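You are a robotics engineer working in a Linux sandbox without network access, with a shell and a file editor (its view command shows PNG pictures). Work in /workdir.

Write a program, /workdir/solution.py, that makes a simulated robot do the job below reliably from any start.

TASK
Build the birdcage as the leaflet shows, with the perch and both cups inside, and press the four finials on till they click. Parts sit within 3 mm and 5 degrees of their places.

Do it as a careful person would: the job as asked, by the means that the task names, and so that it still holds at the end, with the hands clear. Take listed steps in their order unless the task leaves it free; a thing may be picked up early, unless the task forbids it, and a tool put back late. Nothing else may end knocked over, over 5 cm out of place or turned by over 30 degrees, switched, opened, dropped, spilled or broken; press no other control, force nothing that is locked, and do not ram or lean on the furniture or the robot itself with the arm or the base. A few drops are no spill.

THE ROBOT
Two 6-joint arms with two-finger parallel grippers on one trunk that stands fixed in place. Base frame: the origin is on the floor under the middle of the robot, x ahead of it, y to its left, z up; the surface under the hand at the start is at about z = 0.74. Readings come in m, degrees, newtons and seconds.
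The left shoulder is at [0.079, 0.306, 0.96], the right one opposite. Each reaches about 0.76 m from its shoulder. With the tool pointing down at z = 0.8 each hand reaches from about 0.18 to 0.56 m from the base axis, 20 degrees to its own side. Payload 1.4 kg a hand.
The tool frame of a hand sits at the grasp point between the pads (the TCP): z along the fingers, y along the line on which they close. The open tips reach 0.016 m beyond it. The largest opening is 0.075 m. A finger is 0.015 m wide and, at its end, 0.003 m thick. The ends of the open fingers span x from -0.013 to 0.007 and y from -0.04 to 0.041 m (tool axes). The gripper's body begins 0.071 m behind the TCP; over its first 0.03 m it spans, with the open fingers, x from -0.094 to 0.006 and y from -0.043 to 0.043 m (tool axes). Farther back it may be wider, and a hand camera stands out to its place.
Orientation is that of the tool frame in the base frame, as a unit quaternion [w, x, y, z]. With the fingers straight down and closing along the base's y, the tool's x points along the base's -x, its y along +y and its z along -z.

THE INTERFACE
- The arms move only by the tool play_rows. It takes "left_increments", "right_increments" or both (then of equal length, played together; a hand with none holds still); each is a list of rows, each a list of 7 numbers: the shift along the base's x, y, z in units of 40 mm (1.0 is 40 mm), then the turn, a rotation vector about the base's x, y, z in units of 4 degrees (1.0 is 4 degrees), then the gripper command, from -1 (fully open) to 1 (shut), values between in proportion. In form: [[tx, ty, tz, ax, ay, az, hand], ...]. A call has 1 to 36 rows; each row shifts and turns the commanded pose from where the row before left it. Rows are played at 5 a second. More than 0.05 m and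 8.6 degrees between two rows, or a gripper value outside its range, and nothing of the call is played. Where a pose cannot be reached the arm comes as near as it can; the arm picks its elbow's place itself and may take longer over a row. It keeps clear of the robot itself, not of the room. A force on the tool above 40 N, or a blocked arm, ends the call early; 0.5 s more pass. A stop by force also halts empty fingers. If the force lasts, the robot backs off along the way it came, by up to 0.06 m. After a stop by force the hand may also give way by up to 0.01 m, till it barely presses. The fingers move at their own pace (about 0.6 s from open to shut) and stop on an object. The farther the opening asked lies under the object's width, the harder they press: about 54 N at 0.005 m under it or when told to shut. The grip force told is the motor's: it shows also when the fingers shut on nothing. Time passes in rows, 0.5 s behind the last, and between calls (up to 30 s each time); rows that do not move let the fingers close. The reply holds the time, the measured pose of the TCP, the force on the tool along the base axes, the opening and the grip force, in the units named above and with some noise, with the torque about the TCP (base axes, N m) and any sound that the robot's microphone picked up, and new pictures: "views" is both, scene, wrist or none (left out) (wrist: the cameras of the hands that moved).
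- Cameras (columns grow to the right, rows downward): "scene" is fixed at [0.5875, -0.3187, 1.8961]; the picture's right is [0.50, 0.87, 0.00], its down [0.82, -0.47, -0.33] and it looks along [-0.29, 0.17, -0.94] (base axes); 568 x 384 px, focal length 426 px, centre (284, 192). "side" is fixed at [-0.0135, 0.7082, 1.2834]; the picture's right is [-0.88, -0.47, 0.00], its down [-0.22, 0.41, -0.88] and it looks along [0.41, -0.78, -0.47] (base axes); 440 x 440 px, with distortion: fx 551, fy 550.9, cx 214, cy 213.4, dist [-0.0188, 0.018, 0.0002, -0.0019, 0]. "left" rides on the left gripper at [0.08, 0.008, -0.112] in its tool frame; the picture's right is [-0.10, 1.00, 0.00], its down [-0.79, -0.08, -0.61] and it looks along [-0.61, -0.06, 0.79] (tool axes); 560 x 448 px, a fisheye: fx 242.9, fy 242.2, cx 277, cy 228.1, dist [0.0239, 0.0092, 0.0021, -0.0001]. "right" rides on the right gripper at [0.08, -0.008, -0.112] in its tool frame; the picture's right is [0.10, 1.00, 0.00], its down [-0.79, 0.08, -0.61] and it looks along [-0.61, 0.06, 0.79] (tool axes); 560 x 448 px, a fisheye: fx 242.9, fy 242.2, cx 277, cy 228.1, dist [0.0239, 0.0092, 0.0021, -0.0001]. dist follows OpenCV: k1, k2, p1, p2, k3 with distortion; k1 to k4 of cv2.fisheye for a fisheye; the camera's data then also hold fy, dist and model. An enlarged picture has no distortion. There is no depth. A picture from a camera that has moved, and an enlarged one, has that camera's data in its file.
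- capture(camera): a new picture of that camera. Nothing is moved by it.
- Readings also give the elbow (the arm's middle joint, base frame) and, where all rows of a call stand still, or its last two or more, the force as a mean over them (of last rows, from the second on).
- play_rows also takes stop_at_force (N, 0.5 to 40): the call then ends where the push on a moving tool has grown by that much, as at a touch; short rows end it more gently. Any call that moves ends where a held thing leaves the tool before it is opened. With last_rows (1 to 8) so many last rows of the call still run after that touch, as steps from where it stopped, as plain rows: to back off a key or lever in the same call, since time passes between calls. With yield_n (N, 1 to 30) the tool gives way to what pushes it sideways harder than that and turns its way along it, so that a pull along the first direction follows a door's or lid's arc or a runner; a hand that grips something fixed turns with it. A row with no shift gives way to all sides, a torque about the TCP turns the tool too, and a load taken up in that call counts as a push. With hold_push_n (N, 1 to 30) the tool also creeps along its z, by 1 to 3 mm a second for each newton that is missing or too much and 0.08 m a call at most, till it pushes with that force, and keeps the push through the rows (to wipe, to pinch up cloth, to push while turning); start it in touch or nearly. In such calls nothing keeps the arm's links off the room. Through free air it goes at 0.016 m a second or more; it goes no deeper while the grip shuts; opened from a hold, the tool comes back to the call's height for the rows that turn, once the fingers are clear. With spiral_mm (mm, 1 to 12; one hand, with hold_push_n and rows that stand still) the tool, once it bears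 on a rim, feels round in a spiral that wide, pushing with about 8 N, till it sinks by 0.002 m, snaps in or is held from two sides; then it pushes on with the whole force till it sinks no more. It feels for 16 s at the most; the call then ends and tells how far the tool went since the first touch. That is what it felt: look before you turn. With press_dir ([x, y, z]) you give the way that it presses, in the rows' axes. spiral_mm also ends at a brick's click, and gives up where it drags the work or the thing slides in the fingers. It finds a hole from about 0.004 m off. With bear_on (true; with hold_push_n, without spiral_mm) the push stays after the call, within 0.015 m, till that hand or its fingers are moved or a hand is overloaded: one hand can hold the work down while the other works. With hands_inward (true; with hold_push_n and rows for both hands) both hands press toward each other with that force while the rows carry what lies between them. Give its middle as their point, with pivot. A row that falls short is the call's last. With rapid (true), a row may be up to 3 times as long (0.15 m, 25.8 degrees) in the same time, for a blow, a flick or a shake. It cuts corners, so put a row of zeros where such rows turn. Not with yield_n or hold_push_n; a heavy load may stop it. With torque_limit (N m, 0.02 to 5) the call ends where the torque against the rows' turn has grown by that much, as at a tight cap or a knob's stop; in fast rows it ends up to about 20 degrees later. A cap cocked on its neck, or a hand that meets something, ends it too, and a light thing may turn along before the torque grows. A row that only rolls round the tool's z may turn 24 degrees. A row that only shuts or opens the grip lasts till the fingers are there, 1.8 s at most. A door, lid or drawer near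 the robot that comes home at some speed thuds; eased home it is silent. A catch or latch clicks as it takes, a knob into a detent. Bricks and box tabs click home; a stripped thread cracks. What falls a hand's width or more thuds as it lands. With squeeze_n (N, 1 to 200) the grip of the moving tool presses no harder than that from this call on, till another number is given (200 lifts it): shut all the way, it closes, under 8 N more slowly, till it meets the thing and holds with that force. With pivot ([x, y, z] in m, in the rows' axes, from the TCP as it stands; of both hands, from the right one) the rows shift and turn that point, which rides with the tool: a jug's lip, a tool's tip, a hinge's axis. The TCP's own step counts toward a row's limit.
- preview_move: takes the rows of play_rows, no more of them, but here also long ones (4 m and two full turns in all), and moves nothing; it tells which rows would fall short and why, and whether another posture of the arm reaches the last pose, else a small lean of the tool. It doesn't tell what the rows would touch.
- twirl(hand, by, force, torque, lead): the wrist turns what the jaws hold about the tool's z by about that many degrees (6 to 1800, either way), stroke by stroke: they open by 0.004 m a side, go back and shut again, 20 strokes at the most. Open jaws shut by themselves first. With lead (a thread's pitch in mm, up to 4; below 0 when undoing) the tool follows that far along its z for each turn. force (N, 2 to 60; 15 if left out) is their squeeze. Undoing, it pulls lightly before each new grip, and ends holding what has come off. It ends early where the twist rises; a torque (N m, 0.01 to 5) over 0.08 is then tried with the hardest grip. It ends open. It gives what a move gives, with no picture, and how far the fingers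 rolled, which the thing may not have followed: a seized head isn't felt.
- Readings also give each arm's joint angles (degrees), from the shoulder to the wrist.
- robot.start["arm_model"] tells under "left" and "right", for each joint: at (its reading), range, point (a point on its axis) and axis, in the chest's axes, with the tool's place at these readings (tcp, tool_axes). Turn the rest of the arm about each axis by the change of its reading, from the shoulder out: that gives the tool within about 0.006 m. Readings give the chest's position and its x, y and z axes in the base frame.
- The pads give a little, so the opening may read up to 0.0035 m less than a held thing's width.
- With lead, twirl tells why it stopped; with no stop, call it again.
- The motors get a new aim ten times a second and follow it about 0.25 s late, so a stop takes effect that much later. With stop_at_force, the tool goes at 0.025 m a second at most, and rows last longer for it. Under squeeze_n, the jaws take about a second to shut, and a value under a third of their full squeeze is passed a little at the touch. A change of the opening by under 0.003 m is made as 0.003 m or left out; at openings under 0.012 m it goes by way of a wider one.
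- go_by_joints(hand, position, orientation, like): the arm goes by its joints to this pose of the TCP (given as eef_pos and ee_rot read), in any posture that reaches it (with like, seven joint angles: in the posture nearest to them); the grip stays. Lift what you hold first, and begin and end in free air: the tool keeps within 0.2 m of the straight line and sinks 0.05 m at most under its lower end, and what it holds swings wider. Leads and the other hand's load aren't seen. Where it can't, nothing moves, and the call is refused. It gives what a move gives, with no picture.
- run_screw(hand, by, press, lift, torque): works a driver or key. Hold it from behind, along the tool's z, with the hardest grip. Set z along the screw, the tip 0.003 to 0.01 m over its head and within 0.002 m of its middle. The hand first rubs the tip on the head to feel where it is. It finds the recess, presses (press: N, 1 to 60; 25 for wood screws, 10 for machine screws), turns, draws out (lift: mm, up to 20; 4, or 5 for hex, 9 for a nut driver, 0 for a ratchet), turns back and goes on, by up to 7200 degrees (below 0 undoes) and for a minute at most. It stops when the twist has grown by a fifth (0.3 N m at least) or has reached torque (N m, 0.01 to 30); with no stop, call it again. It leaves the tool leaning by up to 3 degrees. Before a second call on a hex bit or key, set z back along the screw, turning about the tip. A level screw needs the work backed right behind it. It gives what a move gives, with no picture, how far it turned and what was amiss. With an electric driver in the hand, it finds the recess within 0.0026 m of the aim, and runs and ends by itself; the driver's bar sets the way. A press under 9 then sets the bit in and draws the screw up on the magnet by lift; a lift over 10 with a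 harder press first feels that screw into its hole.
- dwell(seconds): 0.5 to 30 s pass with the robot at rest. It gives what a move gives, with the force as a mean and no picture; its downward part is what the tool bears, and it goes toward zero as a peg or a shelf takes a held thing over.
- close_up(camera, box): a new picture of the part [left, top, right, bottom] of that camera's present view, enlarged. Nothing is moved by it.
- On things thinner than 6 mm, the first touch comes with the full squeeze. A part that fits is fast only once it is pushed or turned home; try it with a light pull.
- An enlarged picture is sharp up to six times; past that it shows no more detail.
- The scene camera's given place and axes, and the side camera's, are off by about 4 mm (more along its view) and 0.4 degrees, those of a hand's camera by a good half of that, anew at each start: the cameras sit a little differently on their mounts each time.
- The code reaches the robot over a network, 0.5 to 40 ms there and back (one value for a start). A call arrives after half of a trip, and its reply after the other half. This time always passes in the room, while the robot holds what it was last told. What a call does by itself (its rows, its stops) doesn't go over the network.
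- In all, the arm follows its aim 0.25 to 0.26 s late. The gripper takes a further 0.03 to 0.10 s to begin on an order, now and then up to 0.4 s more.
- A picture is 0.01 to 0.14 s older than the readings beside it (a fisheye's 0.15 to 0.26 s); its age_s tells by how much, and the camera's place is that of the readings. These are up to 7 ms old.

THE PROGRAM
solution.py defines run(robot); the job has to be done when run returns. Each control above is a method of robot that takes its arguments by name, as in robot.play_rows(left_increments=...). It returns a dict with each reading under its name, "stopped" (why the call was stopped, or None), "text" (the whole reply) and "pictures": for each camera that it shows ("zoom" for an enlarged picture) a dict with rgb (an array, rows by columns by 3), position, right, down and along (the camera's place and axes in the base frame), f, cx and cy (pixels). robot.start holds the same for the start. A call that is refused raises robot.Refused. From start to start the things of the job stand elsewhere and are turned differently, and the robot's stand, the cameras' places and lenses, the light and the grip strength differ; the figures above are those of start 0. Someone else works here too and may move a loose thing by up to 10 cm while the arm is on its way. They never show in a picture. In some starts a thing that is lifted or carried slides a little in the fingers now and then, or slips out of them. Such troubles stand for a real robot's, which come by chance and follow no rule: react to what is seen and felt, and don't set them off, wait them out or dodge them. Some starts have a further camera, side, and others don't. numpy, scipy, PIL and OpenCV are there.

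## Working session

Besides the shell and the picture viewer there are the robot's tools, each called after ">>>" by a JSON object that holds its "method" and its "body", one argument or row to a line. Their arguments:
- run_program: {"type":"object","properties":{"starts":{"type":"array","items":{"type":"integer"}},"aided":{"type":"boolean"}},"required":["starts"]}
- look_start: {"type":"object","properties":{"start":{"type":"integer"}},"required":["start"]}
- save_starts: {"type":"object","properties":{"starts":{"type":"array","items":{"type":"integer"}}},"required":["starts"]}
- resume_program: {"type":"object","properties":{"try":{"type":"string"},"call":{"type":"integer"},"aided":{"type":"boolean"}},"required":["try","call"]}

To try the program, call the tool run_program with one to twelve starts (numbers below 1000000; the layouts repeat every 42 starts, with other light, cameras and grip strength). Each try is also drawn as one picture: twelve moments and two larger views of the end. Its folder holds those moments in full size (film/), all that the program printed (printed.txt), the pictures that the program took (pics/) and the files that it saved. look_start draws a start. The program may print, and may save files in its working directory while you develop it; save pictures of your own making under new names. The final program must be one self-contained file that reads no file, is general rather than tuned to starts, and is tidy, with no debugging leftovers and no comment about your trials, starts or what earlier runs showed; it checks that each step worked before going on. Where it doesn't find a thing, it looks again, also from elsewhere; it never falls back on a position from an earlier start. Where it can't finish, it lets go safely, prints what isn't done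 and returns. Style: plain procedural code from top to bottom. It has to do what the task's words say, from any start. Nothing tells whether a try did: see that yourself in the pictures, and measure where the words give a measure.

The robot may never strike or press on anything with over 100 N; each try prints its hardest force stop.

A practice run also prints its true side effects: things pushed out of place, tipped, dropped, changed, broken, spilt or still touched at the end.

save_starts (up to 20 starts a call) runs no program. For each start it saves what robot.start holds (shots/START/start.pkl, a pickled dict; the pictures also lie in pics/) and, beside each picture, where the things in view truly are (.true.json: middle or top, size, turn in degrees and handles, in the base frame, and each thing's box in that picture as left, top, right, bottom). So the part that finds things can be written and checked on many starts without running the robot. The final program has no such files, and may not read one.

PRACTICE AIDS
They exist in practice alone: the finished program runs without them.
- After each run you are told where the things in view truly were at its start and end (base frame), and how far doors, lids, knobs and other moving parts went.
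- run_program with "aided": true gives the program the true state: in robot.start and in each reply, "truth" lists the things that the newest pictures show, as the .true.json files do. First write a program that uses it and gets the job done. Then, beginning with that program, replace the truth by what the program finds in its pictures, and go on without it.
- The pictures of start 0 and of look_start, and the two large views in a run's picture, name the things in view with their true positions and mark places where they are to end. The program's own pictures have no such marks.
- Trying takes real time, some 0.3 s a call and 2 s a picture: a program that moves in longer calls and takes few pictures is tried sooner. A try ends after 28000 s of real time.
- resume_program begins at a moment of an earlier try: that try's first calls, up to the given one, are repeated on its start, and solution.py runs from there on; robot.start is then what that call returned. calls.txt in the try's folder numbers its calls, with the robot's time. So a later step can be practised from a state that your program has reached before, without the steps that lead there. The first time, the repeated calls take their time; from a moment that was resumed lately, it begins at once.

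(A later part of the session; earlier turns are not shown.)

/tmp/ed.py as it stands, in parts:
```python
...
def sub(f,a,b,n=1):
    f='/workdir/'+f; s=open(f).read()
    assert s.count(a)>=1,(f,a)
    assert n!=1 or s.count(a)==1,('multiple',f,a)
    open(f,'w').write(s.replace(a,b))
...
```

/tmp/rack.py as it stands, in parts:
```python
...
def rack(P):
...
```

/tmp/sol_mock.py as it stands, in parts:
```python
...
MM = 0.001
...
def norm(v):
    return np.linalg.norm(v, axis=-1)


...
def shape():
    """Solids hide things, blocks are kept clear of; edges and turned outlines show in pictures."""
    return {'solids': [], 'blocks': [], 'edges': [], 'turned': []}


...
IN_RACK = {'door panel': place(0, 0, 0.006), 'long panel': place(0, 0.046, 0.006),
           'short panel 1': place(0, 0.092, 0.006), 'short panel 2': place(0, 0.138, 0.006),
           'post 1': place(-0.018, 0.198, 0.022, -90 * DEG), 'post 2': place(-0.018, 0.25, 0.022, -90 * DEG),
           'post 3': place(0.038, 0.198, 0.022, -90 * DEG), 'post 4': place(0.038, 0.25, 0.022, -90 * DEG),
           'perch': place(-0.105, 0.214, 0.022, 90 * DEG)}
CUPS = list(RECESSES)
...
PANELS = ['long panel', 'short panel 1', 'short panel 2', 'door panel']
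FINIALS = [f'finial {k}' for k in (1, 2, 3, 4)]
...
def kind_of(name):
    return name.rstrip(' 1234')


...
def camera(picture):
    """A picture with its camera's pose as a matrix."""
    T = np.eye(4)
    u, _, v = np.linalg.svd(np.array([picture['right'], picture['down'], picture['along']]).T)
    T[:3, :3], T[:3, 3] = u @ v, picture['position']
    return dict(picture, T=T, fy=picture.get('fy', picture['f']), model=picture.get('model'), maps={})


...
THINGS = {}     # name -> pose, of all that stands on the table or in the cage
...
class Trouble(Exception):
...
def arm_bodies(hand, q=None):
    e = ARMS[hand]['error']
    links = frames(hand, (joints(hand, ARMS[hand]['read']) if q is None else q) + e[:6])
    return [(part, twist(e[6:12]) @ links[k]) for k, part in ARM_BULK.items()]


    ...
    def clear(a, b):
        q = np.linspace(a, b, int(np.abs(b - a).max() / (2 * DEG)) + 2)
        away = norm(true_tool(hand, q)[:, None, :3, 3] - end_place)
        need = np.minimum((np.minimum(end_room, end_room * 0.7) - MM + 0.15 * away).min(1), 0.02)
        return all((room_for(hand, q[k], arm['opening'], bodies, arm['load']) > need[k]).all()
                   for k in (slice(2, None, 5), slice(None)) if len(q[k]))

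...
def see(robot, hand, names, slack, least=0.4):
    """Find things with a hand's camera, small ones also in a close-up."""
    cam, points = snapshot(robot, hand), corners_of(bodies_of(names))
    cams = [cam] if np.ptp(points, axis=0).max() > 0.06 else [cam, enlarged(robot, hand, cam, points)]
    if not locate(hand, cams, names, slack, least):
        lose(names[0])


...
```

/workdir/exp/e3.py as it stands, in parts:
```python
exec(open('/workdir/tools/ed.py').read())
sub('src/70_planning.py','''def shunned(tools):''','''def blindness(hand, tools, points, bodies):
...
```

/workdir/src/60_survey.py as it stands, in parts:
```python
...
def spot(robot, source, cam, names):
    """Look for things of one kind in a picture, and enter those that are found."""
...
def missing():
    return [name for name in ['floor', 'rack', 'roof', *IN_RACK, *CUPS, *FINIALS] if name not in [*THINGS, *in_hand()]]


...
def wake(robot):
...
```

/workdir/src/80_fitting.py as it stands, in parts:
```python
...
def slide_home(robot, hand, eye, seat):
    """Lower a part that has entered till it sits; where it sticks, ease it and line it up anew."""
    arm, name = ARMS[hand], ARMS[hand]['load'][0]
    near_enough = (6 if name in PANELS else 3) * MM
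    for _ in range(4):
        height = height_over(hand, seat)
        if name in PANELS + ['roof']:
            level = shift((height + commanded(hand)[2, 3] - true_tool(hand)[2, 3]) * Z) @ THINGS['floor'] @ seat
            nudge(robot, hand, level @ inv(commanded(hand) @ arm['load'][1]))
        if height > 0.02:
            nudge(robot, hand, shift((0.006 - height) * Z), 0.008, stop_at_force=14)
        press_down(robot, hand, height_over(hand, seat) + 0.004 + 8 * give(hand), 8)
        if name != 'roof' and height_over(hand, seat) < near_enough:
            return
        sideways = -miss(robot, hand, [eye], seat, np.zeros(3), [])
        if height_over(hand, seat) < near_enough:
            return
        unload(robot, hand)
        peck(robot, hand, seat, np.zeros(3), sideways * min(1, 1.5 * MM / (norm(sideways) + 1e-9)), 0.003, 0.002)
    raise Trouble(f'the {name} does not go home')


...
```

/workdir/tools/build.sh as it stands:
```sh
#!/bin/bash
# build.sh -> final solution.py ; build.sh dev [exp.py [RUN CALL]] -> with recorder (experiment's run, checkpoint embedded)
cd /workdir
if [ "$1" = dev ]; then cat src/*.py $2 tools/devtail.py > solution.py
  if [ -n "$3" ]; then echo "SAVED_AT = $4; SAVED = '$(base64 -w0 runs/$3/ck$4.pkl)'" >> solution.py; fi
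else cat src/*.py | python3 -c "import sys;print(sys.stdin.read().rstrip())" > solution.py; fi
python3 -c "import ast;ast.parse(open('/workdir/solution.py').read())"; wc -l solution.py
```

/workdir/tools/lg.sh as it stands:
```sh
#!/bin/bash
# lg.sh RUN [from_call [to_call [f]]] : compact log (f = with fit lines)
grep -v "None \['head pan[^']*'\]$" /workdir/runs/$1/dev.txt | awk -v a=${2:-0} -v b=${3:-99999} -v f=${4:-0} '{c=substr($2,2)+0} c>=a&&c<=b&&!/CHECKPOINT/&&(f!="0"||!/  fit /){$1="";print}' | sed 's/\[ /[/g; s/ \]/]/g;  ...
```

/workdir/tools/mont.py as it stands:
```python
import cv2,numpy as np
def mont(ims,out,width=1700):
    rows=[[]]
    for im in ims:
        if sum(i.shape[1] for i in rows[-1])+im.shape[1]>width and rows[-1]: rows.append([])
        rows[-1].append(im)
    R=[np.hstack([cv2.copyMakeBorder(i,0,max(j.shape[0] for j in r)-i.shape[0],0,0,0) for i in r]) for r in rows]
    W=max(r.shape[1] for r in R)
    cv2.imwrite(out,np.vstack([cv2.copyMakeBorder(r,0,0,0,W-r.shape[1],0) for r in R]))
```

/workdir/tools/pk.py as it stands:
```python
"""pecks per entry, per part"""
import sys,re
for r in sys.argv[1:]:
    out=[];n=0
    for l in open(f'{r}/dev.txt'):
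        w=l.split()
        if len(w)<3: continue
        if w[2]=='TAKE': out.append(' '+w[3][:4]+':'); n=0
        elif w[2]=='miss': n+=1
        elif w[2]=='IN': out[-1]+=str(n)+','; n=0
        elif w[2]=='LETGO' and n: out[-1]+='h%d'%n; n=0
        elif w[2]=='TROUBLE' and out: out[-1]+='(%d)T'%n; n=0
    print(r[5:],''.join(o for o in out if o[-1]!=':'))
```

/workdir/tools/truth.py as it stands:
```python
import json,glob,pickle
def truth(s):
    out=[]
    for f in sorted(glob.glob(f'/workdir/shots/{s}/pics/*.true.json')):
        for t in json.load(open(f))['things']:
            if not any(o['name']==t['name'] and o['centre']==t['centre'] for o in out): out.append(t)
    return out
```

```bash
cd /workdir; cat > tools/see.py <<'E'
"""scene survey on saved starts (close-ups by interpolation); prints errors against the truth"""
exec(open('/workdir/tools/dev.py').read())
class Fake:
    def __init__(s,p): s.p=p
    def close_up(s,camera,box):
        p=s.p; l,t,r,b=box; k=p['rgb'].shape[1]/(r-l); k=min(k,6)
        M=np.array([[k,0,-l*k+(k-1)/2],[0,k,-t*k+(k-1)/2]])
        im=cv2.warpAffine(p['rgb'],M,(int((r-l)*k),int((b-t)*k)),flags=cv2.INTER_CUBIC)
        return {'pictures':{'zoom':dict(p,rgb=im,f=p['f']*k,cx=(p['cx']-l)*k,cy=(p['cy']-t)*k)}}
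_e=examine; LOG=[]
def examine(*a,**k):
    r=_e(*a,**k); LOG.append(round(r[0],2)); return r
for n in map(int,sys.argv[2:]):
    st=pickle.load(open(f'shots/{n}/start.pkl','rb'))
    class R: start=st
    find_mount=lambda *a:None
    wake(R); p=st['pictures']['scene']; cam=dict(camera(p),screens=arm_bodies('left')+arm_bodies('right'))
    t=truth(n); rack=[x for x in t if x['name']=='door panel']; out=[]
    for names in (['floor'],['roof'],['leaflet'],['rack'],['water cup'],FINIALS,['seed cup'])[:int(sys.argv[1])]:
        LOG.clear(); spot(Fake(p),'scene',cam,names); out.append('%s%s'%(names[0][:2],[float(x) for x in LOG]))
    L=THINGS.get('leaflet')
    bad=[]
    for nm,T in THINGS.items():
        tn={'floor':'cage floor','roof':'cage roof','rack':'door panel'}.get(nm,kind_of(nm))
        d=[norm(np.array(x['centre'][:2])-T[:2,3]) for x in t if x['name']==tn]
        if nm not in IN_RACK and d and min(d)>.028: bad.append((nm,T[:2,3].round(2).tolist()))
    print(n,'leaflet',L is not None and rack and (L[:2,3]-rack[0]['centre'][:2]).round(2),'missing',[m for m in missing() if m not in IN_RACK] if int(sys.argv[1])>6 else '',bad,*out[2:],flush=True)
E
export OMP_NUM_THREADS=1 OPENBLAS_NUM_THREADS=1; time (python3 tools/see.py 7 $(seq 0 2 45) > /tmp/a.txt & python3 tools/see.py 7 $(seq 1 2 45) > /tmp/b.txt; wait); sort -n /tmp/a.txt /tmp/b.txt | cut -c1-220
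```

```text
0 leaflet [ 0.2  -0.25] missing ['finial 4'] [('finial 3', [0.55, -0.24])] le[0.75] ra[0.46, 0.21, 0.19, 0.18] wa[0.46000000834465027, 0.4300000071525574] fi[0.4699999988079071, 0.4699999988079071, 0.3799999952316284, 0.
1 leaflet [ 0.2  -0.17] missing ['roof', 'seed cup', 'water cup', 'finial 4'] [('finial 3', [0.26, -0.09])] le[0.83] ra[0.46, 0.28, 0.12, 0.25] wa[] fi[0.47999998927116394, 0.49, 0.5400000214576721, 0.26, 0.18, 0.0, 0.0]
2 leaflet [ 0.18 -0.09] missing ['seed cup', 'water cup', 'finial 4'] [('finial 3', [0.37, 0.04])] le[0.88] ra[0.45, 0.14, 0.16, 0.08] wa[0.04] fi[0.47999998927116394, 0.4300000071525574, 0.5, 0.0, 0.08, 0.01, 0.0] se[0.
3 leaflet [ 0.18 -0.16] missing ['rack', 'seed cup'] [('finial 3', [0.58, -0.45])] le[0.69] ra[0.34, 0.19, 0.19, 0.12] wa[0.5299999713897705, 0.02] fi[0.5400000214576721, 0.47999998927116394, 0.6, 0.5099999904632568, 0.2
4 leaflet [ 0.18 -0.11] missing ['roof', 'seed cup', 'water cup', 'finial 1', 'finial 2', 'finial 3', 'finial 4'] [] le[0.84] ra[0.55] wa[0.3499999940395355, 0.05] fi[0.3499999940395355, 0.3499999940395355, 0.28, 0.14, 0
5 leaflet [ 0.22 -0.14] missing ['roof', 'seed cup', 'finial 4'] [] le[0.87] ra[0.53, 0.18, 0.27, 0.16] wa[0.36000001430511475, 0.04] fi[0.4300000071525574, 0.5, 0.4399999976158142, 0.05, 0.1, 0.02, 0.07] se[0.08, 0.11, 
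6 leaflet [ 0.19 -0.18] missing ['rack', 'seed cup'] [('finial 1', [0.45, -0.18])] le[0.78] ra[0.17, 0.14, 0.19, 0.16] wa[0.4000000059604645, 0.05, 0.03, 0.03] fi[0.4099999964237213, 0.5, 0.3499999940395355, 0.4799999892
7 leaflet [ 0.19 -0.12] missing ['roof', 'seed cup', 'finial 4'] [] le[0.72] ra[0.44, 0.25, 0.22, 0.2] wa[0.3700000047683716, 0.4000000059604645] fi[0.3700000047683716, 0.4000000059604645, 0.3499999940395355, 0.519999980
8 leaflet [ 0.18 -0.07] missing ['roof', 'seed cup', 'water cup', 'finial 2', 'finial 3', 'finial 4'] [] le[0.84] ra[0.5, 0.3, 0.07, 0.12] wa[0.18000000715255737, 0.2199999988079071, 0.04] fi[0.3799999952316284, 0.239999
9 leaflet [ 0.2  -0.17] missing ['roof', 'seed cup', 'water cup', 'finial 4'] [('finial 2', [0.33, -0.29])] le[0.91] ra[0.5, 0.26, 0.25, 0.12] wa[0.27000001072883606] fi[0.33000001311302185, 0.4000000059604645, 0.3899999
10 leaflet [ 0.21 -0.1 ] missing ['roof', 'seed cup', 'water cup', 'finial 3', 'finial 4'] [] le[0.81] ra[0.51, 0.24, 0.19, 0.16] wa[0.11, 0.04] fi[0.38999998569488525, 0.4099999964237213, 0.05999999865889549, 0.04, 0.19
11 leaflet [ 0.18 -0.13] missing ['roof', 'seed cup', 'water cup', 'finial 1', 'finial 2', 'finial 3', 'finial 4'] [] le[0.89] ra[0.5, 0.26, 0.2, 0.16] wa[0.15, 0.03, 0.04] fi[0.3199999928474426, 0.3400000035762787] se[0
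12 leaflet [ 0.18 -0.13] missing ['roof', 'water cup', 'finial 4'] [('finial 3', [0.34, 0.03])] le[0.86] ra[0.64] wa[0.2800000011920929, 0.06] fi[0.3499999940395355, 0.4000000059604645, 0.4399999976158142, 0.12, 0.07, 0.
13 leaflet [ 0.19 -0.25] missing ['seed cup', 'water cup', 'finial 4'] [('finial 2', [0.41, -0.36])] le[0.74] ra[0.43, 0.26, 0.23, 0.13] wa[0.23, 0.09000000357627869] fi[0.5199999809265137, 0.54, 0.5, 0.22, 0.0, 0.0, 0.1
14 leaflet [ 0.18 -0.11] missing ['floor', 'roof', 'seed cup', 'water cup', 'finial 2', 'finial 3', 'finial 4'] [('finial 1', [0.67, -0.37])] le[0.87] ra[0.51, 0.32, 0.14, 0.29] wa[0.3199999928474426, 0.07] fi[0.36, 0.2,
15 leaflet [ 0.15 -0.19] missing ['seed cup'] [('finial 3', [0.27, -0.2])] le[0.66] ra[0.38, 0.19, 0.07, 0.08] wa[0.3499999940395355] fi[0.4099999964237213, 0.5, 0.36000001430511475, 0.38, 0.13, 0.09, 0.0] se[0.28, 0.29,
16 leaflet [ 0.19 -0.18] missing ['water cup'] [('finial 4', [0.44, -0.26])] le[0.71] ra[0.44, 0.27, 0.22, 0.15] wa[0.0] fi[0.5299999713897705, 0.5400000214576721, 0.46000000834465027, 0.47999998927116394, 0.08, 0.04, 0.
17 leaflet [ 0.19 -0.15] missing ['roof', 'seed cup', 'water cup', 'finial 3', 'finial 4'] [('finial 1', [0.29, -0.15])] le[0.79] ra[0.49, 0.2, 0.17, 0.15] wa[0.0, 0.0, 0.0] fi[0.38999998569488525, 0.38999998569488525, 0
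18 leaflet [ 0.2  -0.08] missing ['roof', 'seed cup', 'finial 4'] [('finial 2', [0.59, -0.22])] le[0.79] ra[0.53, 0.31, 0.28, 0.12] wa[0.4399999976158142, 0.4399999976158142] fi[0.47999998927116394, 0.5199999809265137, 0
19 leaflet [ 0.28 -0.16] missing ['floor', 'finial 3', 'finial 4'] [] le[0.61] ra[0.49, 0.23, 0.21, 0.18] wa[0.5199999809265137, 0.0, 0.08, 0.0] fi[0.3499999940395355, 0.3700000047683716, 0.25, 0.33, 0.09, 0.05, 0.0] se[
20 leaflet [ 0.19 -0.11] missing ['roof', 'seed cup', 'water cup'] [('finial 3', [0.34, -0.13])] le[0.87] ra[0.55] wa[0.3400000035762787, 0.07] fi[0.49000000953674316, 0.44999998807907104, 0.4099999964237213, 0.430000007
21 leaflet [ 0.21 -0.17] missing ['roof', 'seed cup', 'water cup', 'finial 4'] [] le[0.68] ra[0.37, 0.13, 0.13, 0.1] wa[0.02, 0.03, 0.0] fi[0.41999998688697815, 0.3700000047683716, 0.4300000071525574, 0.08, 0.13, 0.04, 0
22 leaflet [ 0.2  -0.09] missing ['roof', 'seed cup', 'finial 4'] [('finial 3', [0.59, -0.09])] le[0.86] ra[0.65] wa[0.4399999976158142] fi[0.4300000071525574, 0.41999998688697815, 0.5099999904632568, 0.3400000035762787,
23 leaflet [ 0.2  -0.19] missing ['rack', 'roof', 'seed cup', 'finial 2', 'finial 3', 'finial 4'] [('finial 1', [0.2, -0.23])] le[0.7] ra[0.32, 0.18, 0.09, 0.16] wa[0.3700000047683716, 0.3700000047683716] fi[0.23, 0.4600
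24 leaflet [ 0.17 -0.26] missing ['rack', 'seed cup'] [('floor', [0.23, -0.05]), ('finial 1', [0.28, -0.28])] le[0.62] ra[0.3, 0.15, 0.14, 0.12] wa[0.4000000059604645, 0.03] fi[0.44999998807907104, 0.4000000059604645, 0.
25 leaflet [ 0.22 -0.11] missing ['seed cup', 'finial 4'] [('finial 2', [0.33, -0.04])] le[0.94] ra[0.57] wa[0.38999998569488525, 0.05] fi[0.3799999952316284, 0.46000000834465027, 0.5, 0.25, 0.0, 0.04, 0.04] se[0.32, 0.1
26 leaflet [ 0.19 -0.12] missing ['rack', 'seed cup', 'water cup', 'finial 3', 'finial 4'] [('finial 1', [0.35, -0.29])] le[0.59] ra[0.33, 0.16, 0.14, 0.12] wa[0.20999999344348907] fi[0.47999998927116394, 0.3199999928474
27 leaflet [ 0.19 -0.14] missing ['roof', 'seed cup', 'water cup', 'finial 3', 'finial 4'] [('finial 1', [0.51, -0.12])] le[0.84] ra[0.43, 0.14, 0.14, 0.1] wa[] fi[0.3799999952316284, 0.3199999928474426, 0.38999998569488
28 leaflet [ 0.19 -0.26] missing ['seed cup', 'finial 2', 'finial 3', 'finial 4'] [] le[0.76] ra[0.39, 0.12, 0.15, 0.14] wa[0.46000000834465027, 0.03, 0.02] fi[0.3700000047683716, 0.3400000035762787, 0.21, 0.02, 0.06, 0.
29 leaflet [ 0.19 -0.29] missing ['roof', 'seed cup', 'finial 4'] [('finial 1', [0.21, -0.1])] le[0.96] ra[0.52, 0.22, 0.28, 0.12] wa[0.38999998569488525, 0.44999998807907104, 0.05] fi[0.46000000834465027, 0.460000008344
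30 leaflet [ 0.19 -0.05] missing ['roof', 'seed cup', 'finial 4'] [('finial 3', [0.31, -0.17])] le[0.77] ra[0.37, 0.11, 0.09, 0.09] wa[0.38999998569488525, 0.04] fi[0.46000000834465027, 0.3799999952316284, 0.439999997615
31 leaflet [ 0.2  -0.18] missing ['roof', 'seed cup', 'finial 3', 'finial 4'] [('finial 1', [0.27, -0.17])] le[0.77] ra[0.55] wa[0.41999998688697815, 0.4000000059604645] fi[0.5099999904632568, 0.5, 0.35, 0.21, 0.22, 0.09
32 leaflet [ 0.2  -0.21] missing ['roof', 'seed cup', 'water cup', 'finial 1', 'finial 2', 'finial 3', 'finial 4'] [] le[0.8] ra[0.4, 0.26, 0.17, 0.2] wa[0.01] fi[0.23999999463558197, 0.0, 0.0, 0.02, 0.0, 0.03, 0.0] se[0
33 leaflet [ 0.2  -0.12] missing ['roof', 'seed cup', 'water cup'] [('finial 4', [0.53, -0.29])] le[0.77] ra[0.55] wa[0.14, 0.05] fi[0.4399999976158142, 0.46000000834465027, 0.47999998927116394, 0.46000000834465027, 0.1,
34 leaflet [ 0.23 -0.19] missing ['roof', 'seed cup', 'finial 2', 'finial 3', 'finial 4'] [('finial 1', [0.68, -0.14])] le[0.96] ra[0.49, 0.15, 0.1, 0.11] wa[0.4399999976158142, 0.05] fi[0.36000001430511475, 0.0, 0.03, 0
35 leaflet [ 0.19 -0.23] missing ['roof', 'seed cup', 'finial 4'] [('finial 2', [0.31, -0.13])] le[0.85] ra[0.48, 0.13, 0.14, 0.15] wa[0.4399999976158142, 0.07] fi[0.4699999988079071, 0.38999998569488525, 0.4000000059604
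36 leaflet [ 0.2 -0.2] missing ['rack', 'seed cup', 'water cup', 'finial 4'] [] le[0.69] ra[0.33, 0.22, 0.2, 0.16] wa[0.19, 0.04, 0.04] fi[0.5, 0.48, 0.5099999904632568, 0.3, 0.21, 0.33, 0.22] se[0.18, 0.21, 0.12, 0.2000
37 leaflet [ 0.19 -0.11] missing ['roof', 'seed cup', 'finial 3', 'finial 4'] [] le[0.81] ra[0.46, 0.16, 0.19, 0.1] wa[0.41999998688697815, 0.4399999976158142, 0.04, 0.03] fi[0.63, 0.33000001311302185, 0.4000000059604645
38 leaflet [ 0.2  -0.18] missing ['roof', 'seed cup', 'water cup', 'finial 4'] [('finial 3', [0.16, 0.02])] le[0.8] ra[0.66] wa[0.27] fi[0.51, 0.42, 0.28, 0.35, 0.4, 0.18, 0.0] se[0.25, 0.2, 0.2800000011920929, 0.2]
39 leaflet [ 0.2  -0.21] missing ['roof', 'seed cup'] [('finial 1', [0.3, -0.09])] le[0.89] ra[0.51, 0.12, 0.14, 0.15] wa[0.44999998807907104] fi[0.4300000071525574, 0.4300000071525574, 0.3799999952316284, 0.430000007152
40 leaflet [ 0.18 -0.27] missing ['roof', 'seed cup', 'water cup', 'finial 4'] [('finial 2', [0.28, -0.16]), ('finial 3', [0.58, -0.2])] le[0.77] ra[0.45, 0.35, 0.3, 0.16] wa[0.15, 0.04] fi[0.5, 0.44, 0.4099999964237213,
41 leaflet [ 0.19 -0.2 ] missing ['roof', 'seed cup', 'finial 3', 'finial 4'] [('finial 1', [0.23, -0.24])] le[0.74] ra[0.47, 0.26, 0.21, 0.22] wa[0.44999998807907104] fi[0.3499999940395355, 0.2800000011920929, 0.4000000
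42 leaflet [0.42 0.25] missing ['roof', 'seed cup', 'water cup', 'finial 1', 'finial 2', 'finial 3', 'finial 4'] [('floor', [0.39, -0.06])] le[0.26, 0.44, 0.26, 0.23] ra[0.4, 0.08, 0.1, 0.11] wa[0.3499999940395355] fi[0.
43 leaflet [ 0.21 -0.18] missing ['seed cup', 'water cup', 'finial 3', 'finial 4'] [('finial 2', [0.27, -0.09])] le[0.83] ra[0.43, 0.26, 0.19, 0.12] wa[] fi[0.4099999964237213, 0.4099999964237213, 0.09, 0.07] se[0.29, 0.
44 leaflet [ 0.18 -0.1 ] missing ['seed cup', 'finial 1', 'finial 2', 'finial 3', 'finial 4'] [] le[0.8] ra[0.37, 0.15, 0.09, 0.09] wa[0.46000000834465027, 0.05] fi[0.3199999928474426, 0.0, 0.1, 0.08, 0.1, 0.02, 0.02] se
45 leaflet [ 0.19 -0.16] missing ['finial 3', 'finial 4'] [('finial 2', [0.58, -0.45]), ('seed cup', [0.54, 0.32])] le[0.9] ra[0.51, 0.31, 0.26, 0.12] wa[0.3700000047683716] fi[0.5, 0.5, 0.19, 0.21, 0.31, 0.0, 0.08] se[0
real	5m33.057s
user	10m52.578s
sys	0m2.147s
```

```bash
cd /workdir; python3 - <<'E'
import cv2,numpy as np
ims=[cv2.imread(f'shots/{n}/pics/000_scene.png') for n in (42,19,24)]
cv2.imwrite('my/t.png',np.hstack(ims))
E
cat > exp/l109.py <<'E'
exec(open('/workdir/tools/see.py').read().split('for n in map')[0])
def pic(path):
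    j=json.load(open(path+'.json')); j['rgb']=cv2.imread(path+'.png')[...,::-1].copy(); return j
st=pickle.load(open(f'shots/25/start.pkl','rb'))
class R: start=st
find_mount=lambda *a:None
for r in sorted(glob.glob('runs/02[2-5]*')):
    wake(R); p=pic(sorted(glob.glob(r+'/pics/00[1-9]_scene.png'))[0][:-4]); cam=dict(camera(p),screens=[])
    for names in (['floor'],['roof'],['leaflet']):
        LOG.clear(); spot(Fake(p),'scene',cam,names)
    print(r,LOG,THINGS.get('leaflet',np.eye(4))[:2,3])
E
python3 exp/l109.py
```

```text
runs/022_start102 [np.float64(0.84)] [0.7086 0.0357]
runs/022_start97 [np.float64(0.79)] [ 0.5998 -0.1763]
runs/022_start98 [np.float64(0.84)] [ 0.6181 -0.0701]
runs/022_start99 [np.float64(0.9)] [0.6624 0.0284]
runs/023_start103 [np.float64(0.83)] [ 0.653  -0.1065]
runs/023_start105 [np.float64(0.76)] [0.6255 0.0487]
runs/023_start98 [np.float64(0.84)] [ 0.6182 -0.0701]
runs/023_start99 [np.float64(0.88)] [0.6624 0.0284]
runs/024_start103 [np.float64(0.82)] [ 0.653  -0.1065]
runs/024_start106 [np.float64(0.79)] [0.6534 0.1204]
runs/024_start107 [np.float64(0.86)] [ 0.6051 -0.068 ]
runs/024_start99 [np.float64(0.88)] [0.6624 0.0284]
runs/025_start109 [np.float64(0.84)] [0.7157 0.0658]
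runs/025_start112 [np.float64(0.83)] [ 0.6944 -0.1771]
runs/025_start113 [np.float64(0.88)] [ 0.6515 -0.1075]
runs/025_start114 [np.float64(0.86)] [0.7085 0.0108]
```

View /workdir/my/t.png

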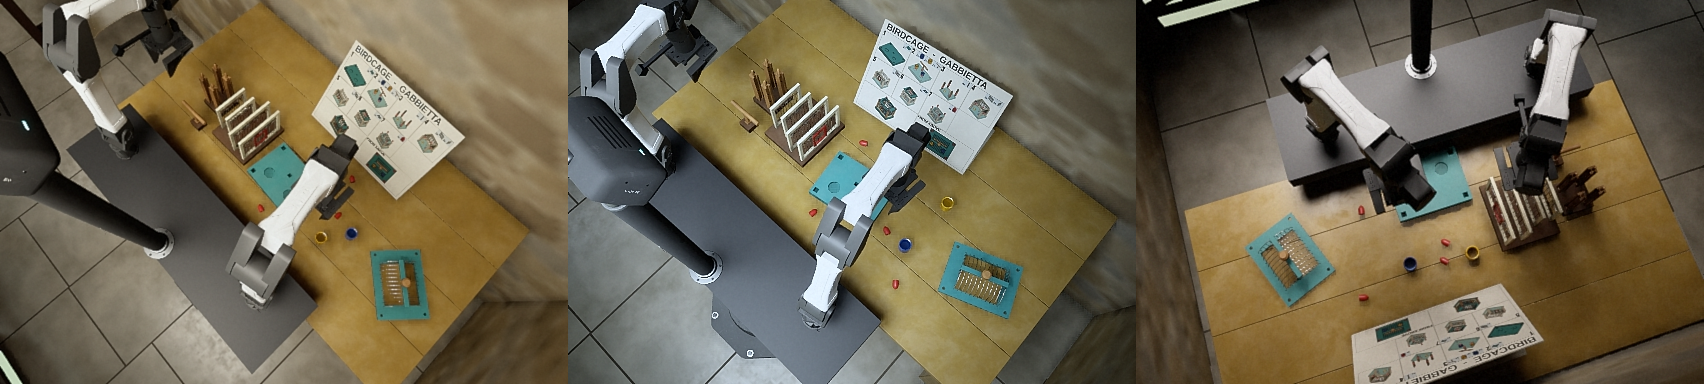

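```bash
cd /workdir; tools/lg.sh 025_start113 0 9999 | grep -A14 "TAKE water" | tail -16| cut -c1-120; tools/lg.sh 025_start114 0 9999 | grep -A14 "TAKE long" | cut -c1-120; grep -h TROUBLE runs/025*/dev.txt; grep -c SLID runs/025*/dev.txt
```

```text
#240 TAKE water cup left 3.71 [-23 62 61 29 4 -6]>[-48 14 142 -3 -4 12] to [272 70 756]/-45
#250 held .0347 [-2.2 1.1 -1.6]
#260 TOUCH [-6.1 -2.4 .6] [.3 .2 0] F [-6.2 6.9 19.7]
#263 miss [-7.7 -2.97 -0] [-7.7 -3 -.2] [.7 .6 -.3] F [-6.2 6.9 19.7]
#269 miss [1.64 -3.89 -0] [1.6 -3.9 -4.6] [-.6 -.5 -0] F [-3.1 4.9 18.7]
#269 IN [1.6 -3.9 -4.6] [-.6 -.5 -0] F [-3.1 4.9 18.7]
#271 miss [.57 -2.18 0] [.6 -2.2 3.2] [-.7 -.6 .1] F [-3.1 4.9 18.7]
#278 miss [.22 -.67 0] [.2 -.7 3.1] [.3 .1 -.1] F [-1.8 2.4 12.9]
#284 miss [0 -.37 0] [0 -.4 3.2] [.1 .1 -.1] F [-2.2 3 9.7]
#288 LETGO water cup [.1 .1 2.7] [-.4 0 -.2] [-2.1 4 15.8]
#292 SITS water cup
#292 TAKE perch left 4.00 [18 15 125 34 10 -70]>[-47 30 103 38 7 -45] to [321 24 764]/-0
#299 held .011 [.5 .9 -1.1]
#310 TOUCH [.5 6.8 .8] [.2 -.2 .1] F [2.4 -2.1 7.4]
#313 miss [-3.14 6.29 -0] [-3.1 6.3 -.1] [.1 .1 -.4] F [2.4 -2.1 7.4]
#422 TAKE long panel left 3.52 [-26 28 101 15 14 -23]>[-29 14 115 29 -31 55] to [367 79 764]/-90
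#429 held .007 [0 .4 -1.9]
#431 WATCH True [67 -30 146 4 -18 11] eye [203 -225 199]
#438 miss [.43 .96 0] ['post 3'] [.1 .6 27.3] [.7 .2 .2] F [1.5 -.7 .7]
#451 SLID long panel [-.6 5.2 .9] [2.7 .2 .4]
#451 miss [-1.32 1.51 -0] ['post 3'] [-1.4 2.8 .2] [2.5 0 .7] F [.2 -.7 2.9]
#456 miss [-.79 4.4 0] ['post 3'] [-1.1 6.1 3.4] [1.1 -.5 .1] F [.8 -1.5 .4]
#463 miss [.35 .92 -0] ['post 3'] [.1 .9 -8.5] [-0 0 .5] F [1.8 -.6 .9]
#463 IN [.1 .9 -8.5] [-0 0 .5] F [1.8 -.6 .9]
#467 miss [1.31 1.63 -0] ['post 2'] [1.4 1.7 -1] [.6 .1 .7] F [1.8 -.6 .9]
#474 miss [.14 .71 -0] ['post 2'] [.2 .8 -6.8] [.8 -.6 0] F [.4 -.2 .6]
#474 IN [.2 .8 -6.8] [.8 -.6 0] F [.4 -.2 .6]
#480 LETGO long panel [-2 -3.7 -1] [-1.4 .3 .2] [.4 5.9 14]
#484 SITS long panel
#484 TAKE short panel 1 left 3.60 [-18 34 87 36 6 -18]>[-34 -5 133 32 10 -33] to [304 168 764]/-0
  53.8 #31 TROUBLE there is no place to build the cage
 140.0 #75 TROUBLE the finial 2 does not lie as it seemed
runs/025_start109/dev.txt:0
runs/025_start112/dev.txt:2
runs/025_start113/dev.txt:1
runs/025_start114/dev.txt:1
```

```bash
cd /workdir; python3 - <<'E'
exec(open('/workdir/tools/ed.py').read())
sub('src/80_fitting.py',"(6 if name in PANELS else 3) * MM","(6 if name in PANELS else 4.5 if name in CUPS else 3) * MM")
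E
tools/build.sh dev; cp -r src src_026
```

```text
2234 solution.py
```

>>> {"method": "run_program", "body": {
  "starts": [116,117,118,119]
}}

```text
start 116: the program ran to its end; ended at 1351 s after 1085 calls; force stops 1, the hardest at 47 N; side effects: none; picture: runs/026_start116/film.png
truly, at the start (base frame, m): cage floor middle [0.504, 0.078, 0.752], turned -1.0 degrees; grooved post middle [0.437, 0.471, 0.829], turned -90.0 degrees; grooved post middle [0.493, 0.471, 0.829], turned -90.0 degrees; grooved post middle [0.437, 0.419, 0.829], turned -90.0 degrees; grooved post middle [0.493, 0.419, 0.829], turned -90.0 degrees; perch middle [0.35, 0.435, 0.787], turned -90.0 degrees; seed cup middle [0.287, -0.071, 0.756], turned 139.0 degrees; water cup middle [0.573, -0.165, 0.756], turned -53.0 degrees; short panel middle [0.455, 0.359, 0.81], turned 0.0 degrees; short panel middle [0.455, 0.313, 0.81], turned 0.0 degrees; long plain panel middle [0.455, 0.267, 0.81], turned 0.0 degrees; door panel middle [0.455, 0.221, 0.81], turned 0.0 degrees; cage roof middle [0.44, -0.458, 0.78], turned 148.0 degrees; finial middle [0.259, -0.242, 0.749], turned -95.0 degrees; finial middle [0.589, -0.053, 0.749], turned -91.0 degrees; finial middle [0.262, -0.14, 0.749], turned -12.0 degrees
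truly, at the end (base frame, m): cage floor middle [0.326, 0.08, 0.752], turned 90.0 degrees; grooved post middle [0.39, -0.011, 0.831], turned 90.0 degrees; grooved post middle [0.391, 0.169, 0.831], turned 180.0 degrees; grooved post middle [0.26, -0.01, 0.831], turned -1.0 degrees; grooved post middle [0.261, 0.17, 0.831], turned -91.0 degrees; perch middle [0.307, 0.08, 0.789], turned 89.0 degrees; seed cup middle [0.354, 0.03, 0.772], turned -147.0 degrees; water cup middle [0.353, 0.129, 0.772], turned -12.0 degrees; short panel middle [0.326, 0.17, 0.828], turned -1.0 degrees; short panel middle [0.325, -0.01, 0.828], turned -1.0 degrees; long plain panel middle [0.261, 0.08, 0.828], turned -91.0 degrees; door panel middle [0.391, 0.078, 0.828], turned -91.0 degrees; cage roof middle [0.325, 0.079, 0.934], turned -91.0 degrees; finial middle [0.26, -0.01, 0.915], turned -99.0 degrees; finial middle [0.39, -0.011, 0.915], turned 162.0 degrees; finial middle [0.261, 0.17, 0.915], turned -89.0 degrees
clock 1351.4 calls 1085 cpu 268

start 117: the program ran to its end; ended at 1102 s after 842 calls; force stops 0; side effects: none; picture: runs/026_start117/film.png
truly, at the start (base frame, m): cage floor middle [0.386, -0.052, 0.752], turned -5.0 degrees; grooved post middle [0.387, 0.321, 0.829], turned -90.0 degrees; grooved post middle [0.443, 0.321, 0.829], turned -90.0 degrees; grooved post middle [0.387, 0.269, 0.829], turned -90.0 degrees; grooved post middle [0.443, 0.269, 0.829], turned -90.0 degrees; perch middle [0.3, 0.285, 0.787], turned -90.0 degrees; seed cup middle [0.378, -0.197, 0.756], turned 53.0 degrees; water cup middle [0.226, -0.295, 0.756], turned -103.0 degrees; short panel middle [0.405, 0.209, 0.81], turned 0.0 degrees;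 short panel middle [0.405, 0.163, 0.81], turned 0.0 degrees; long plain panel middle [0.405, 0.117, 0.81], turned 0.0 degrees; door panel middle [0.405, 0.071, 0.81], turned 0.0 degrees; cage roof middle [0.354, -0.52, 0.78], turned -135.0 degrees; finial middle [0.249, -0.197, 0.749], turned -15.0 degrees; finial middle [0.452, -0.323, 0.749], turned 93.0 degrees; finial middle [0.195, -0.141, 0.749], turned -26.0 degrees
truly, at the end (base frame, m): cage floor middle [0.322, -0.048, 0.752], turned 0.0 degrees; grooved post middle [0.413, -0.113, 0.831], turned 90.0 degrees; grooved post middle [0.413, 0.018, 0.831], turned -180.0 degrees; grooved post middle [0.232, -0.113, 0.831], turned 0.0 degrees; grooved post middle [0.233, 0.017, 0.831], turned -90.0 degrees; perch middle [0.322, -0.03, 0.789], turned 180.0 degrees; seed cup middle [0.272, -0.076, 0.772], turned -140.0 degrees; water cup middle [0.372, -0.076, 0.772], turned -103.0 degrees; short panel middle [0.413, -0.047, 0.828], turned -90.0 degrees; short panel middle [0.233, -0.047, 0.828], turned -90.0 degrees; long plain panel middle [0.323, 0.018, 0.828], turned 0.0 degrees; door panel middle [0.323, -0.113, 0.828], turned 0.0 degrees; cage roof middle [0.323, -0.047, 0.935], turned 0.0 degrees; finial middle [0.233, 0.017, 0.915], turned -167.0 degrees; finial middle [0.413, -0.113, 0.915], turned -163.0 degrees; finial middle [0.414, 0.018, 0.915], turned -9.0 degrees
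clock 1102.0 calls 842 cpu 232

start 118: the program ran to its end; ended at 1105 s after 873 calls; force stops 0; side effects: none; picture: runs/026_start118/film.png
truly, at the start (base frame, m): cage floor middle [0.489, -0.062, 0.752], turned -2.0 degrees; grooved post middle [0.487, 0.321, 0.829], turned -90.0 degrees; grooved post middle [0.543, 0.321, 0.829], turned -90.0 degrees; grooved post middle [0.487, 0.269, 0.829], turned -90.0 degrees; grooved post middle [0.543, 0.269, 0.829], turned -90.0 degrees; perch middle [0.4, 0.285, 0.787], turned -90.0 degrees; seed cup middle [0.54, -0.219, 0.756], turned -18.0 degrees; water cup middle [0.316, -0.132, 0.756], turned -32.0 degrees; short panel middle [0.505, 0.209, 0.81], turned 0.0 degrees; short panel middle [0.505, 0.163, 0.81], turned 0.0 degrees; long plain panel middle [0.505, 0.117, 0.81], turned 0.0 degrees; door panel middle [0.505, 0.071, 0.81], turned 0.0 degrees; cage roof middle [0.467, -0.528, 0.78], turned 57.0 degrees; finial middle [0.603, -0.316, 0.749], turned 85.0 degrees; finial middle [0.302, -0.304, 0.749], turned -119.0 degrees; finial middle [0.454, -0.294, 0.749], turned 129.0 degrees
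truly, at the end (base frame, m): cage floor middle [0.301, 0.063, 0.752], turned -90.0 degrees; grooved post middle [0.366, -0.027, 0.831], turned 90.0 degrees; grooved post middle [0.236, 0.153, 0.831], turned -90.0 degrees; grooved post middle [0.236, -0.027, 0.831], turned 0.0 degrees; grooved post middle [0.366, 0.153, 0.831], turned -180.0 degrees; perch middle [0.319, 0.064, 0.789], turned 90.0 degrees; seed cup middle [0.273, 0.113, 0.772], turned 88.0 degrees; water cup middle [0.273, 0.013, 0.772], turned -77.0 degrees; short panel middle [0.301, -0.027, 0.828], turned 0.0 degrees; short panel middle [0.3, 0.153, 0.828], turned 0.0 degrees; long plain panel middle [0.366, 0.063, 0.828], turned -90.0 degrees; door panel middle [0.236, 0.063, 0.828], turned -90.0 degrees; cage roof middle [0.301, 0.064, 0.934], turned 90.0 degrees; finial middle [0.236, 0.153, 0.915], turned 14.0 degrees; finial middle [0.366, 0.153, 0.915], turned 97.0 degrees; finial middle [0.236, -0.027, 0.915], turned -150.0 degrees
clock 1105.2 calls 873 cpu 204

start 119: the program ran to its end; ended at 1142 s after 906 calls; force stops 0; side effects: none; picture: runs/026_start119/film.png
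truly, at the start (base frame, m): cage floor middle [0.473, -0.083, 0.752], turned -103.0 degrees; grooved post middle [0.487, 0.321, 0.829], turned -90.0 degrees; grooved post middle [0.543, 0.321, 0.829], turned -90.0 degrees; grooved post middle [0.487, 0.269, 0.829], turned -90.0 degrees; grooved post middle [0.543, 0.269, 0.829], turned -90.0 degrees; perch middle [0.4, 0.285, 0.787], turned -90.0 degrees; seed cup middle [0.616, -0.173, 0.756], turned -51.0 degrees; water cup middle [0.649, -0.039, 0.756], turned -92.0 degrees; short panel middle [0.505, 0.209, 0.81], turned 0.0 degrees; short panel middle [0.505, 0.163, 0.81], turned 0.0 degrees; long plain panel middle [0.505, 0.117, 0.81], turned 0.0 degrees; door panel middle [0.505, 0.071, 0.81], turned 0.0 degrees; cage roof middle [0.511, -0.476, 0.78], turned -116.0 degrees; finial middle [0.515, -0.251, 0.749], turned -41.0 degrees; finial middle [0.326, -0.187, 0.749], turned 24.0 degrees; finial middle [0.503, -0.307, 0.749], turned 45.0 degrees
truly, at the end (base frame, m): cage floor middle [0.305, 0.094, 0.752], turned -90.0 degrees; grooved post middle [0.37, 0.004, 0.831], turned 90.0 degrees; grooved post middle [0.24, 0.185, 0.831], turned -90.0 degrees; grooved post middle [0.239, 0.004, 0.831], turned 0.0 degrees; grooved post middle [0.37, 0.185, 0.831], turned 180.0 degrees; perch middle [0.323, 0.094, 0.789], turned 90.0 degrees; seed cup middle [0.277, 0.144, 0.772], turned 54.0 degrees; water cup middle [0.276, 0.044, 0.772], turned -15.0 degrees; short panel middle [0.305, 0.004, 0.828], turned 0.0 degrees; short panel middle [0.305, 0.185, 0.828], turned 0.0 degrees; long plain panel middle [0.37, 0.095, 0.828], turned -90.0 degrees; door panel middle [0.24, 0.095, 0.828], turned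 -90.0 degrees; cage roof middle [0.305, 0.095, 0.935], turned -90.0 degrees; finial middle [0.37, 0.004, 0.915], turned -90.0 degrees; finial middle [0.37, 0.186, 0.915], turned -103.0 degrees; finial middle [0.239, 0.004, 0.915], turned -143.0 degrees
clock 1141.7 calls 906 cpu 220
```

```bash
cd /workdir; python3 tools/pk.py runs/026*; grep -c "CLICK True" runs/026*/dev.txt; grep -E "TROUBLE|!! " runs/026*/dev.txt | grep -v "heard: snap" | cut -c6-190
```

```text
026_start116  floo:(0)T seed:1, wate:(13)T(13)T5, perc:1, post:2, post:2, post:2, post:2, long:2,2, shor:2,4, shor:2,2, door:2,2, roof:2,2,2,2,h1 fini:(0)T fini:1, fini:1, fini:2, fini:1,
026_start117  floo:(0)T seed:1, wate:1, perc:2, post:1, post:1, post:1, post:3, long:2,2, shor:2,2, shor:2,2, door:2,2, roof:4,1,2,2,h1 fini:1, fini:1, fini:1, fini:1,
026_start118  seed:1, wate:1, perc:2, post:1, post:2, post:2, post:1, long:2,2, shor:2,2, shor:2,2, door:2,2, roof:2,2,2,2,h1 fini:1, fini:1, fini:2, fini:1,
026_start119  seed:1, wate:3, perc:2, post:1, post:2, post:1, post:1, long:2,2, shor:2,2, shor:2,2, door:2,2, roof:2,2,2,2,h1 fini:1, fini:1, fini:1, fini:1,
runs/026_start116/dev.txt:4
runs/026_start117/dev.txt:4
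runs/026_start118/dev.txt:4
runs/026_start119/dev.txt:4
026_start116/dev.txt: 244.1 #159 !! play_rows stopped in row 6 (left hand): the held thing left the tool; the commanded pose is now the measured one ['stopped in row 6 (left hand): the 
026_start116/dev.txt: 244.1 #159 TROUBLE the floor slipped out of the fingers
026_start116/dev.txt: 403.6 #315 TROUBLE the water cup does not go in
026_start116/dev.txt: 475.5 #391 TROUBLE the water cup does not go in
026_start116/dev.txt:1131.6 #898 TROUBLE the finial 1 does not lie as it seemed
026_start116/dev.txt:1147.8 #915 !! play_rows stopped in row 1 (right hand): the force on the tool passed its limit at 47 N (the readings are from after the stop); the commanded pose is
026_start117/dev.txt: 214.2 #130 TROUBLE the floor is not where it was
```

```bash
cd /workdir; tools/lg.sh 026_start116 150 300 | cut -c1-120; tools/lg.sh 026_start116 390 430 | cut -c1-120;  tools/lg.sh 026_start116 895 925 | cut -c1-120; tools/lg.sh 026_start116 244 275 f | cut -c1-120
```

```text
#159 !! play_rows stopped in row 6 (left hand): the held thing left the tool; the commanded pose is now the measured one
#159 TROUBLE the floor slipped out of the fingers
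#177 TAKE floor left 3.27 [-29 58 65 46 -16 62]>[-40 29 118 15 15 -37] to [320 80 740]/90
#187 held .0624 [.3 .1 -5.8]
#192 LETGO floor [-1.9 .2 -.8] [.2 .3 -.2] [-2.6 1.1 9.2]
#196 TAKE seed cup left 4.00 [-61 47 87 38 -5 46]>[-44 39 98 32 4 -12] to [347 29 756]/75
#205 held .035 [.5 -2.4 -3.1]
#216 TOUCH [2.9 6.1 -1.5] [-.1 -.2 -.2] F [-.6 -.2 9.5]
#219 miss [4.08 6.12 0] [4.1 6.1 .1] [-0 -.3 .4] F [-.6 -.2 9.5]
#222 IN [.7 -.3 -5.4] [-.1 .1 .1] F [-1.4 2.7 10.3]
#222 LETGO seed cup [.7 -.3 2.6] [-.1 .1 .1] [-1.4 2.7 10.3]
#226 SITS seed cup
#226 TAKE water cup right 3.96 [14 59 66 34 1 2]>[55 55 70 34 3 -2] to [347 130 756]/45
#237 held .0348 [.7 .6 -1.2]
#249 TOUCH [5.9 -3.3 -2] [-.5 -.2 -.2] F [-1.5 -1.5 9.7]
#252 miss [4.69 -2.22 0] [4.7 -2.2 .1] [.5 -1 -.2] F [-1.5 -1.5 9.7]
#258 miss [.88 -1.29 -0] [.9 -1.3 -3.9] [-.2 .2 .2] F [1.5 2.4 11]
#264 miss [-.41 -.41 -0] [-.4 -.4 -3.7] [-.2 .2 .2] F [.9 .5 9]
#269 miss [.83 1.41 -0] [.8 1.4 -3.8] [1.2 -.6 .2] F [2.5 1.3 8.5]
#275 miss [.99 1.41 -0] [1 1.4 -4] [.6 -.3 .2] F [-1 -1.4 8.4]
#280 miss [.16 -.02 -0] [.2 -0 -3.8] [-.1 .2 .1] F [-1.7 -1.9 5.7]
#285 miss [.54 .83 -0] [.5 .8 -4] [.5 -0 .2] F [1 2.1 7.2]
#289 miss [-1.85 -2.75 -0] [-1.9 -2.8 -.1] [-1.9 1.4 .2] F [-2.3 -3.4 8]
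#294 miss [-.36 -.75 -0] [-.4 -.8 -3.8] [-.1 .2 .2] F [.1 .3 7.9]
#298 miss [1.82 2.49 0] [1.8 2.5 .3] [.1 0 .2] F [1.6 1 8.8]
#391 TROUBLE the water cup does not go in
#405 TOUCH [-6.8 2.1 -1.1] [-0 .2 0] F [-.3 -1.2 7.4]
#408 miss [-5.69 1.96 0] [-5.7 2 .1] [.3 -0 -.1] F [-.3 -1.2 7.4]
#412 miss [-2.56 .83 -0] [-2.6 .8 -0] [.2 .2 -.2] F [-1.8 -3 7.9]
#417 miss [-.58 -.6 -0] [-.6 -.6 -4] [.1 .1 -.2] F [-1 -1.5 6.7]
#422 miss [.63 .97 -0] [.6 1 -4.1] [.9 -.4 -.2] F [.2 .6 8.3]
#427 miss [.02 .26 -0] [0 .3 -4.3] [-.3 .7 -.2] F [-2 -4.7 4.9]
#427 IN [0 .3 -4.3] [-.3 .7 -.2] F [-2 -4.7 4.9]
#428 LETGO water cup [-.1 .6 3.6] [-.2 .7 -.2] [-3.5 -5.6 9.4]
#898 REST finial 1 False
#898 TROUBLE the finial 1 does not lie as it seemed
#904 TAKE finial 1 right 3.25 [-26 24 148 22 16 49]>[72 14 108 56 -19 -91] to [256 -12 902]/-30
#907 REST finial 1 ('[-5 4.2 0] [0 0 -1]', 'stands')
#915 !! play_rows stopped in row 1 (right hand): the force on the tool passed its limit at 47 N (the readings are from a
#918 held .0168 [0 -.1 -1.7]
#249 TOUCH [5.9 -3.3 -2] [-.5 -.2 -.2] F [-1.5 -1.5 9.7]
#250 fit 209 locate<see_cage ['floor'] x1 share .69 n 351 [.9 -1.4 -1.2] [-.1 0 -0]
#252 fit 210 locate<see_cage ['floor'] x2 share .70 n 364 [-0 -.1 -.1] [-0 .1 -0]
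#252 fit 211 seen<see_load ['water cup'] x2 share .52 n 184 [.2 .3 -.4] [.9 -.7 0]
#252 fit 212 seen<<genexpr> ['water cup'] x2 share .55 n 184 [-.1 -.1 .3] [1.4 -1 0]
#252 fit 213 seen<<genexpr> ['water cup'] x2 share .55 n 184 [-.1 -.1 .2] [1.4 -1 0]
#252 miss [4.69 -2.22 0] [4.7 -2.2 .1] [.5 -1 -.2] F [-1.5 -1.5 9.7]
#258 fit 214 locate<see_cage ['floor'] x2 share .75 n 350 [-1.3 1 .2] [-0 .1 .1]
#258 fit 215 seen<see_load ['water cup'] x2 share .23 n 184 [-0 1.3 1.1] [.4 0 0]
#258 fit 216 seen<<genexpr> ['water cup'] x2 share .37 n 186 [.4 .7 .5] [1.6 -.9 -0]
#258 fit 217 seen<<genexpr> ['water cup'] x2 share .33 n 185 [.2 1.5 .2] [2.1 -.1 .1]
#258 miss [.88 -1.29 -0] [.9 -1.3 -3.9] [-.2 .2 .2] F [1.5 2.4 11]
#264 fit 218 locate<see_cage ['floor'] x2 share .69 n 359 [0 -0 .3] [-0 0 0]
#264 fit 219 seen<see_load ['water cup'] x2 share .24 n 182 [.6 1 1.1] [.3 -.3 -0]
#264 fit 220 seen<<genexpr> ['water cup'] x2 share .38 n 186 [-.2 .3 .3] [1 0 0]
#264 fit 221 seen<<genexpr> ['water cup'] x2 share .35 n 182 [1 2.5 .9] [3.9 -1.9 0]
#264 miss [-.41 -.41 -0] [-.4 -.4 -3.7] [-.2 .2 .2] F [.9 .5 9]
#269 fit 222 locate<see_cage ['floor'] x2 share .72 n 362 [-.3 0 -.1] [-0 0 -0]
#269 fit 223 seen<see_load ['water cup'] x2 share .42 n 184 [.7 1.2 -0] [1.4 -.8 -0]
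#269 fit 224 seen<<genexpr> ['water cup'] x2 share .42 n 182 [.2 1.9 .4] [2.7 -.6 .1]
#269 fit 225 seen<<genexpr> ['water cup'] x2 share .43 n 184 [.6 1.5 .6] [2.7 -1.1 0]
#269 miss [.83 1.41 -0] [.8 1.4 -3.8] [1.2 -.6 .2] F [2.5 1.3 8.5]
#275 fit 226 locate<see_cage ['floor'] x2 share .73 n 365 [0 -0 -.3] [-.1 0 0]
#275 fit 227 seen<see_load ['water cup'] x2 share .43 n 186 [.6 .7 -.1] [.6 -.5 -0]
#275 fit 228 seen<<genexpr> ['water cup'] x2 share .44 n 185 [.4 1 .1] [1.4 -.3 0]
#275 fit 229 seen<<genexpr> ['water cup'] x2 share .41 n 186 [.6 .9 -.1] [.9 -.5 -0]
#275 miss [.99 1.41 -0] [1 1.4 -4] [.6 -.3 .2] F [-1 -1.4 8.4]
```

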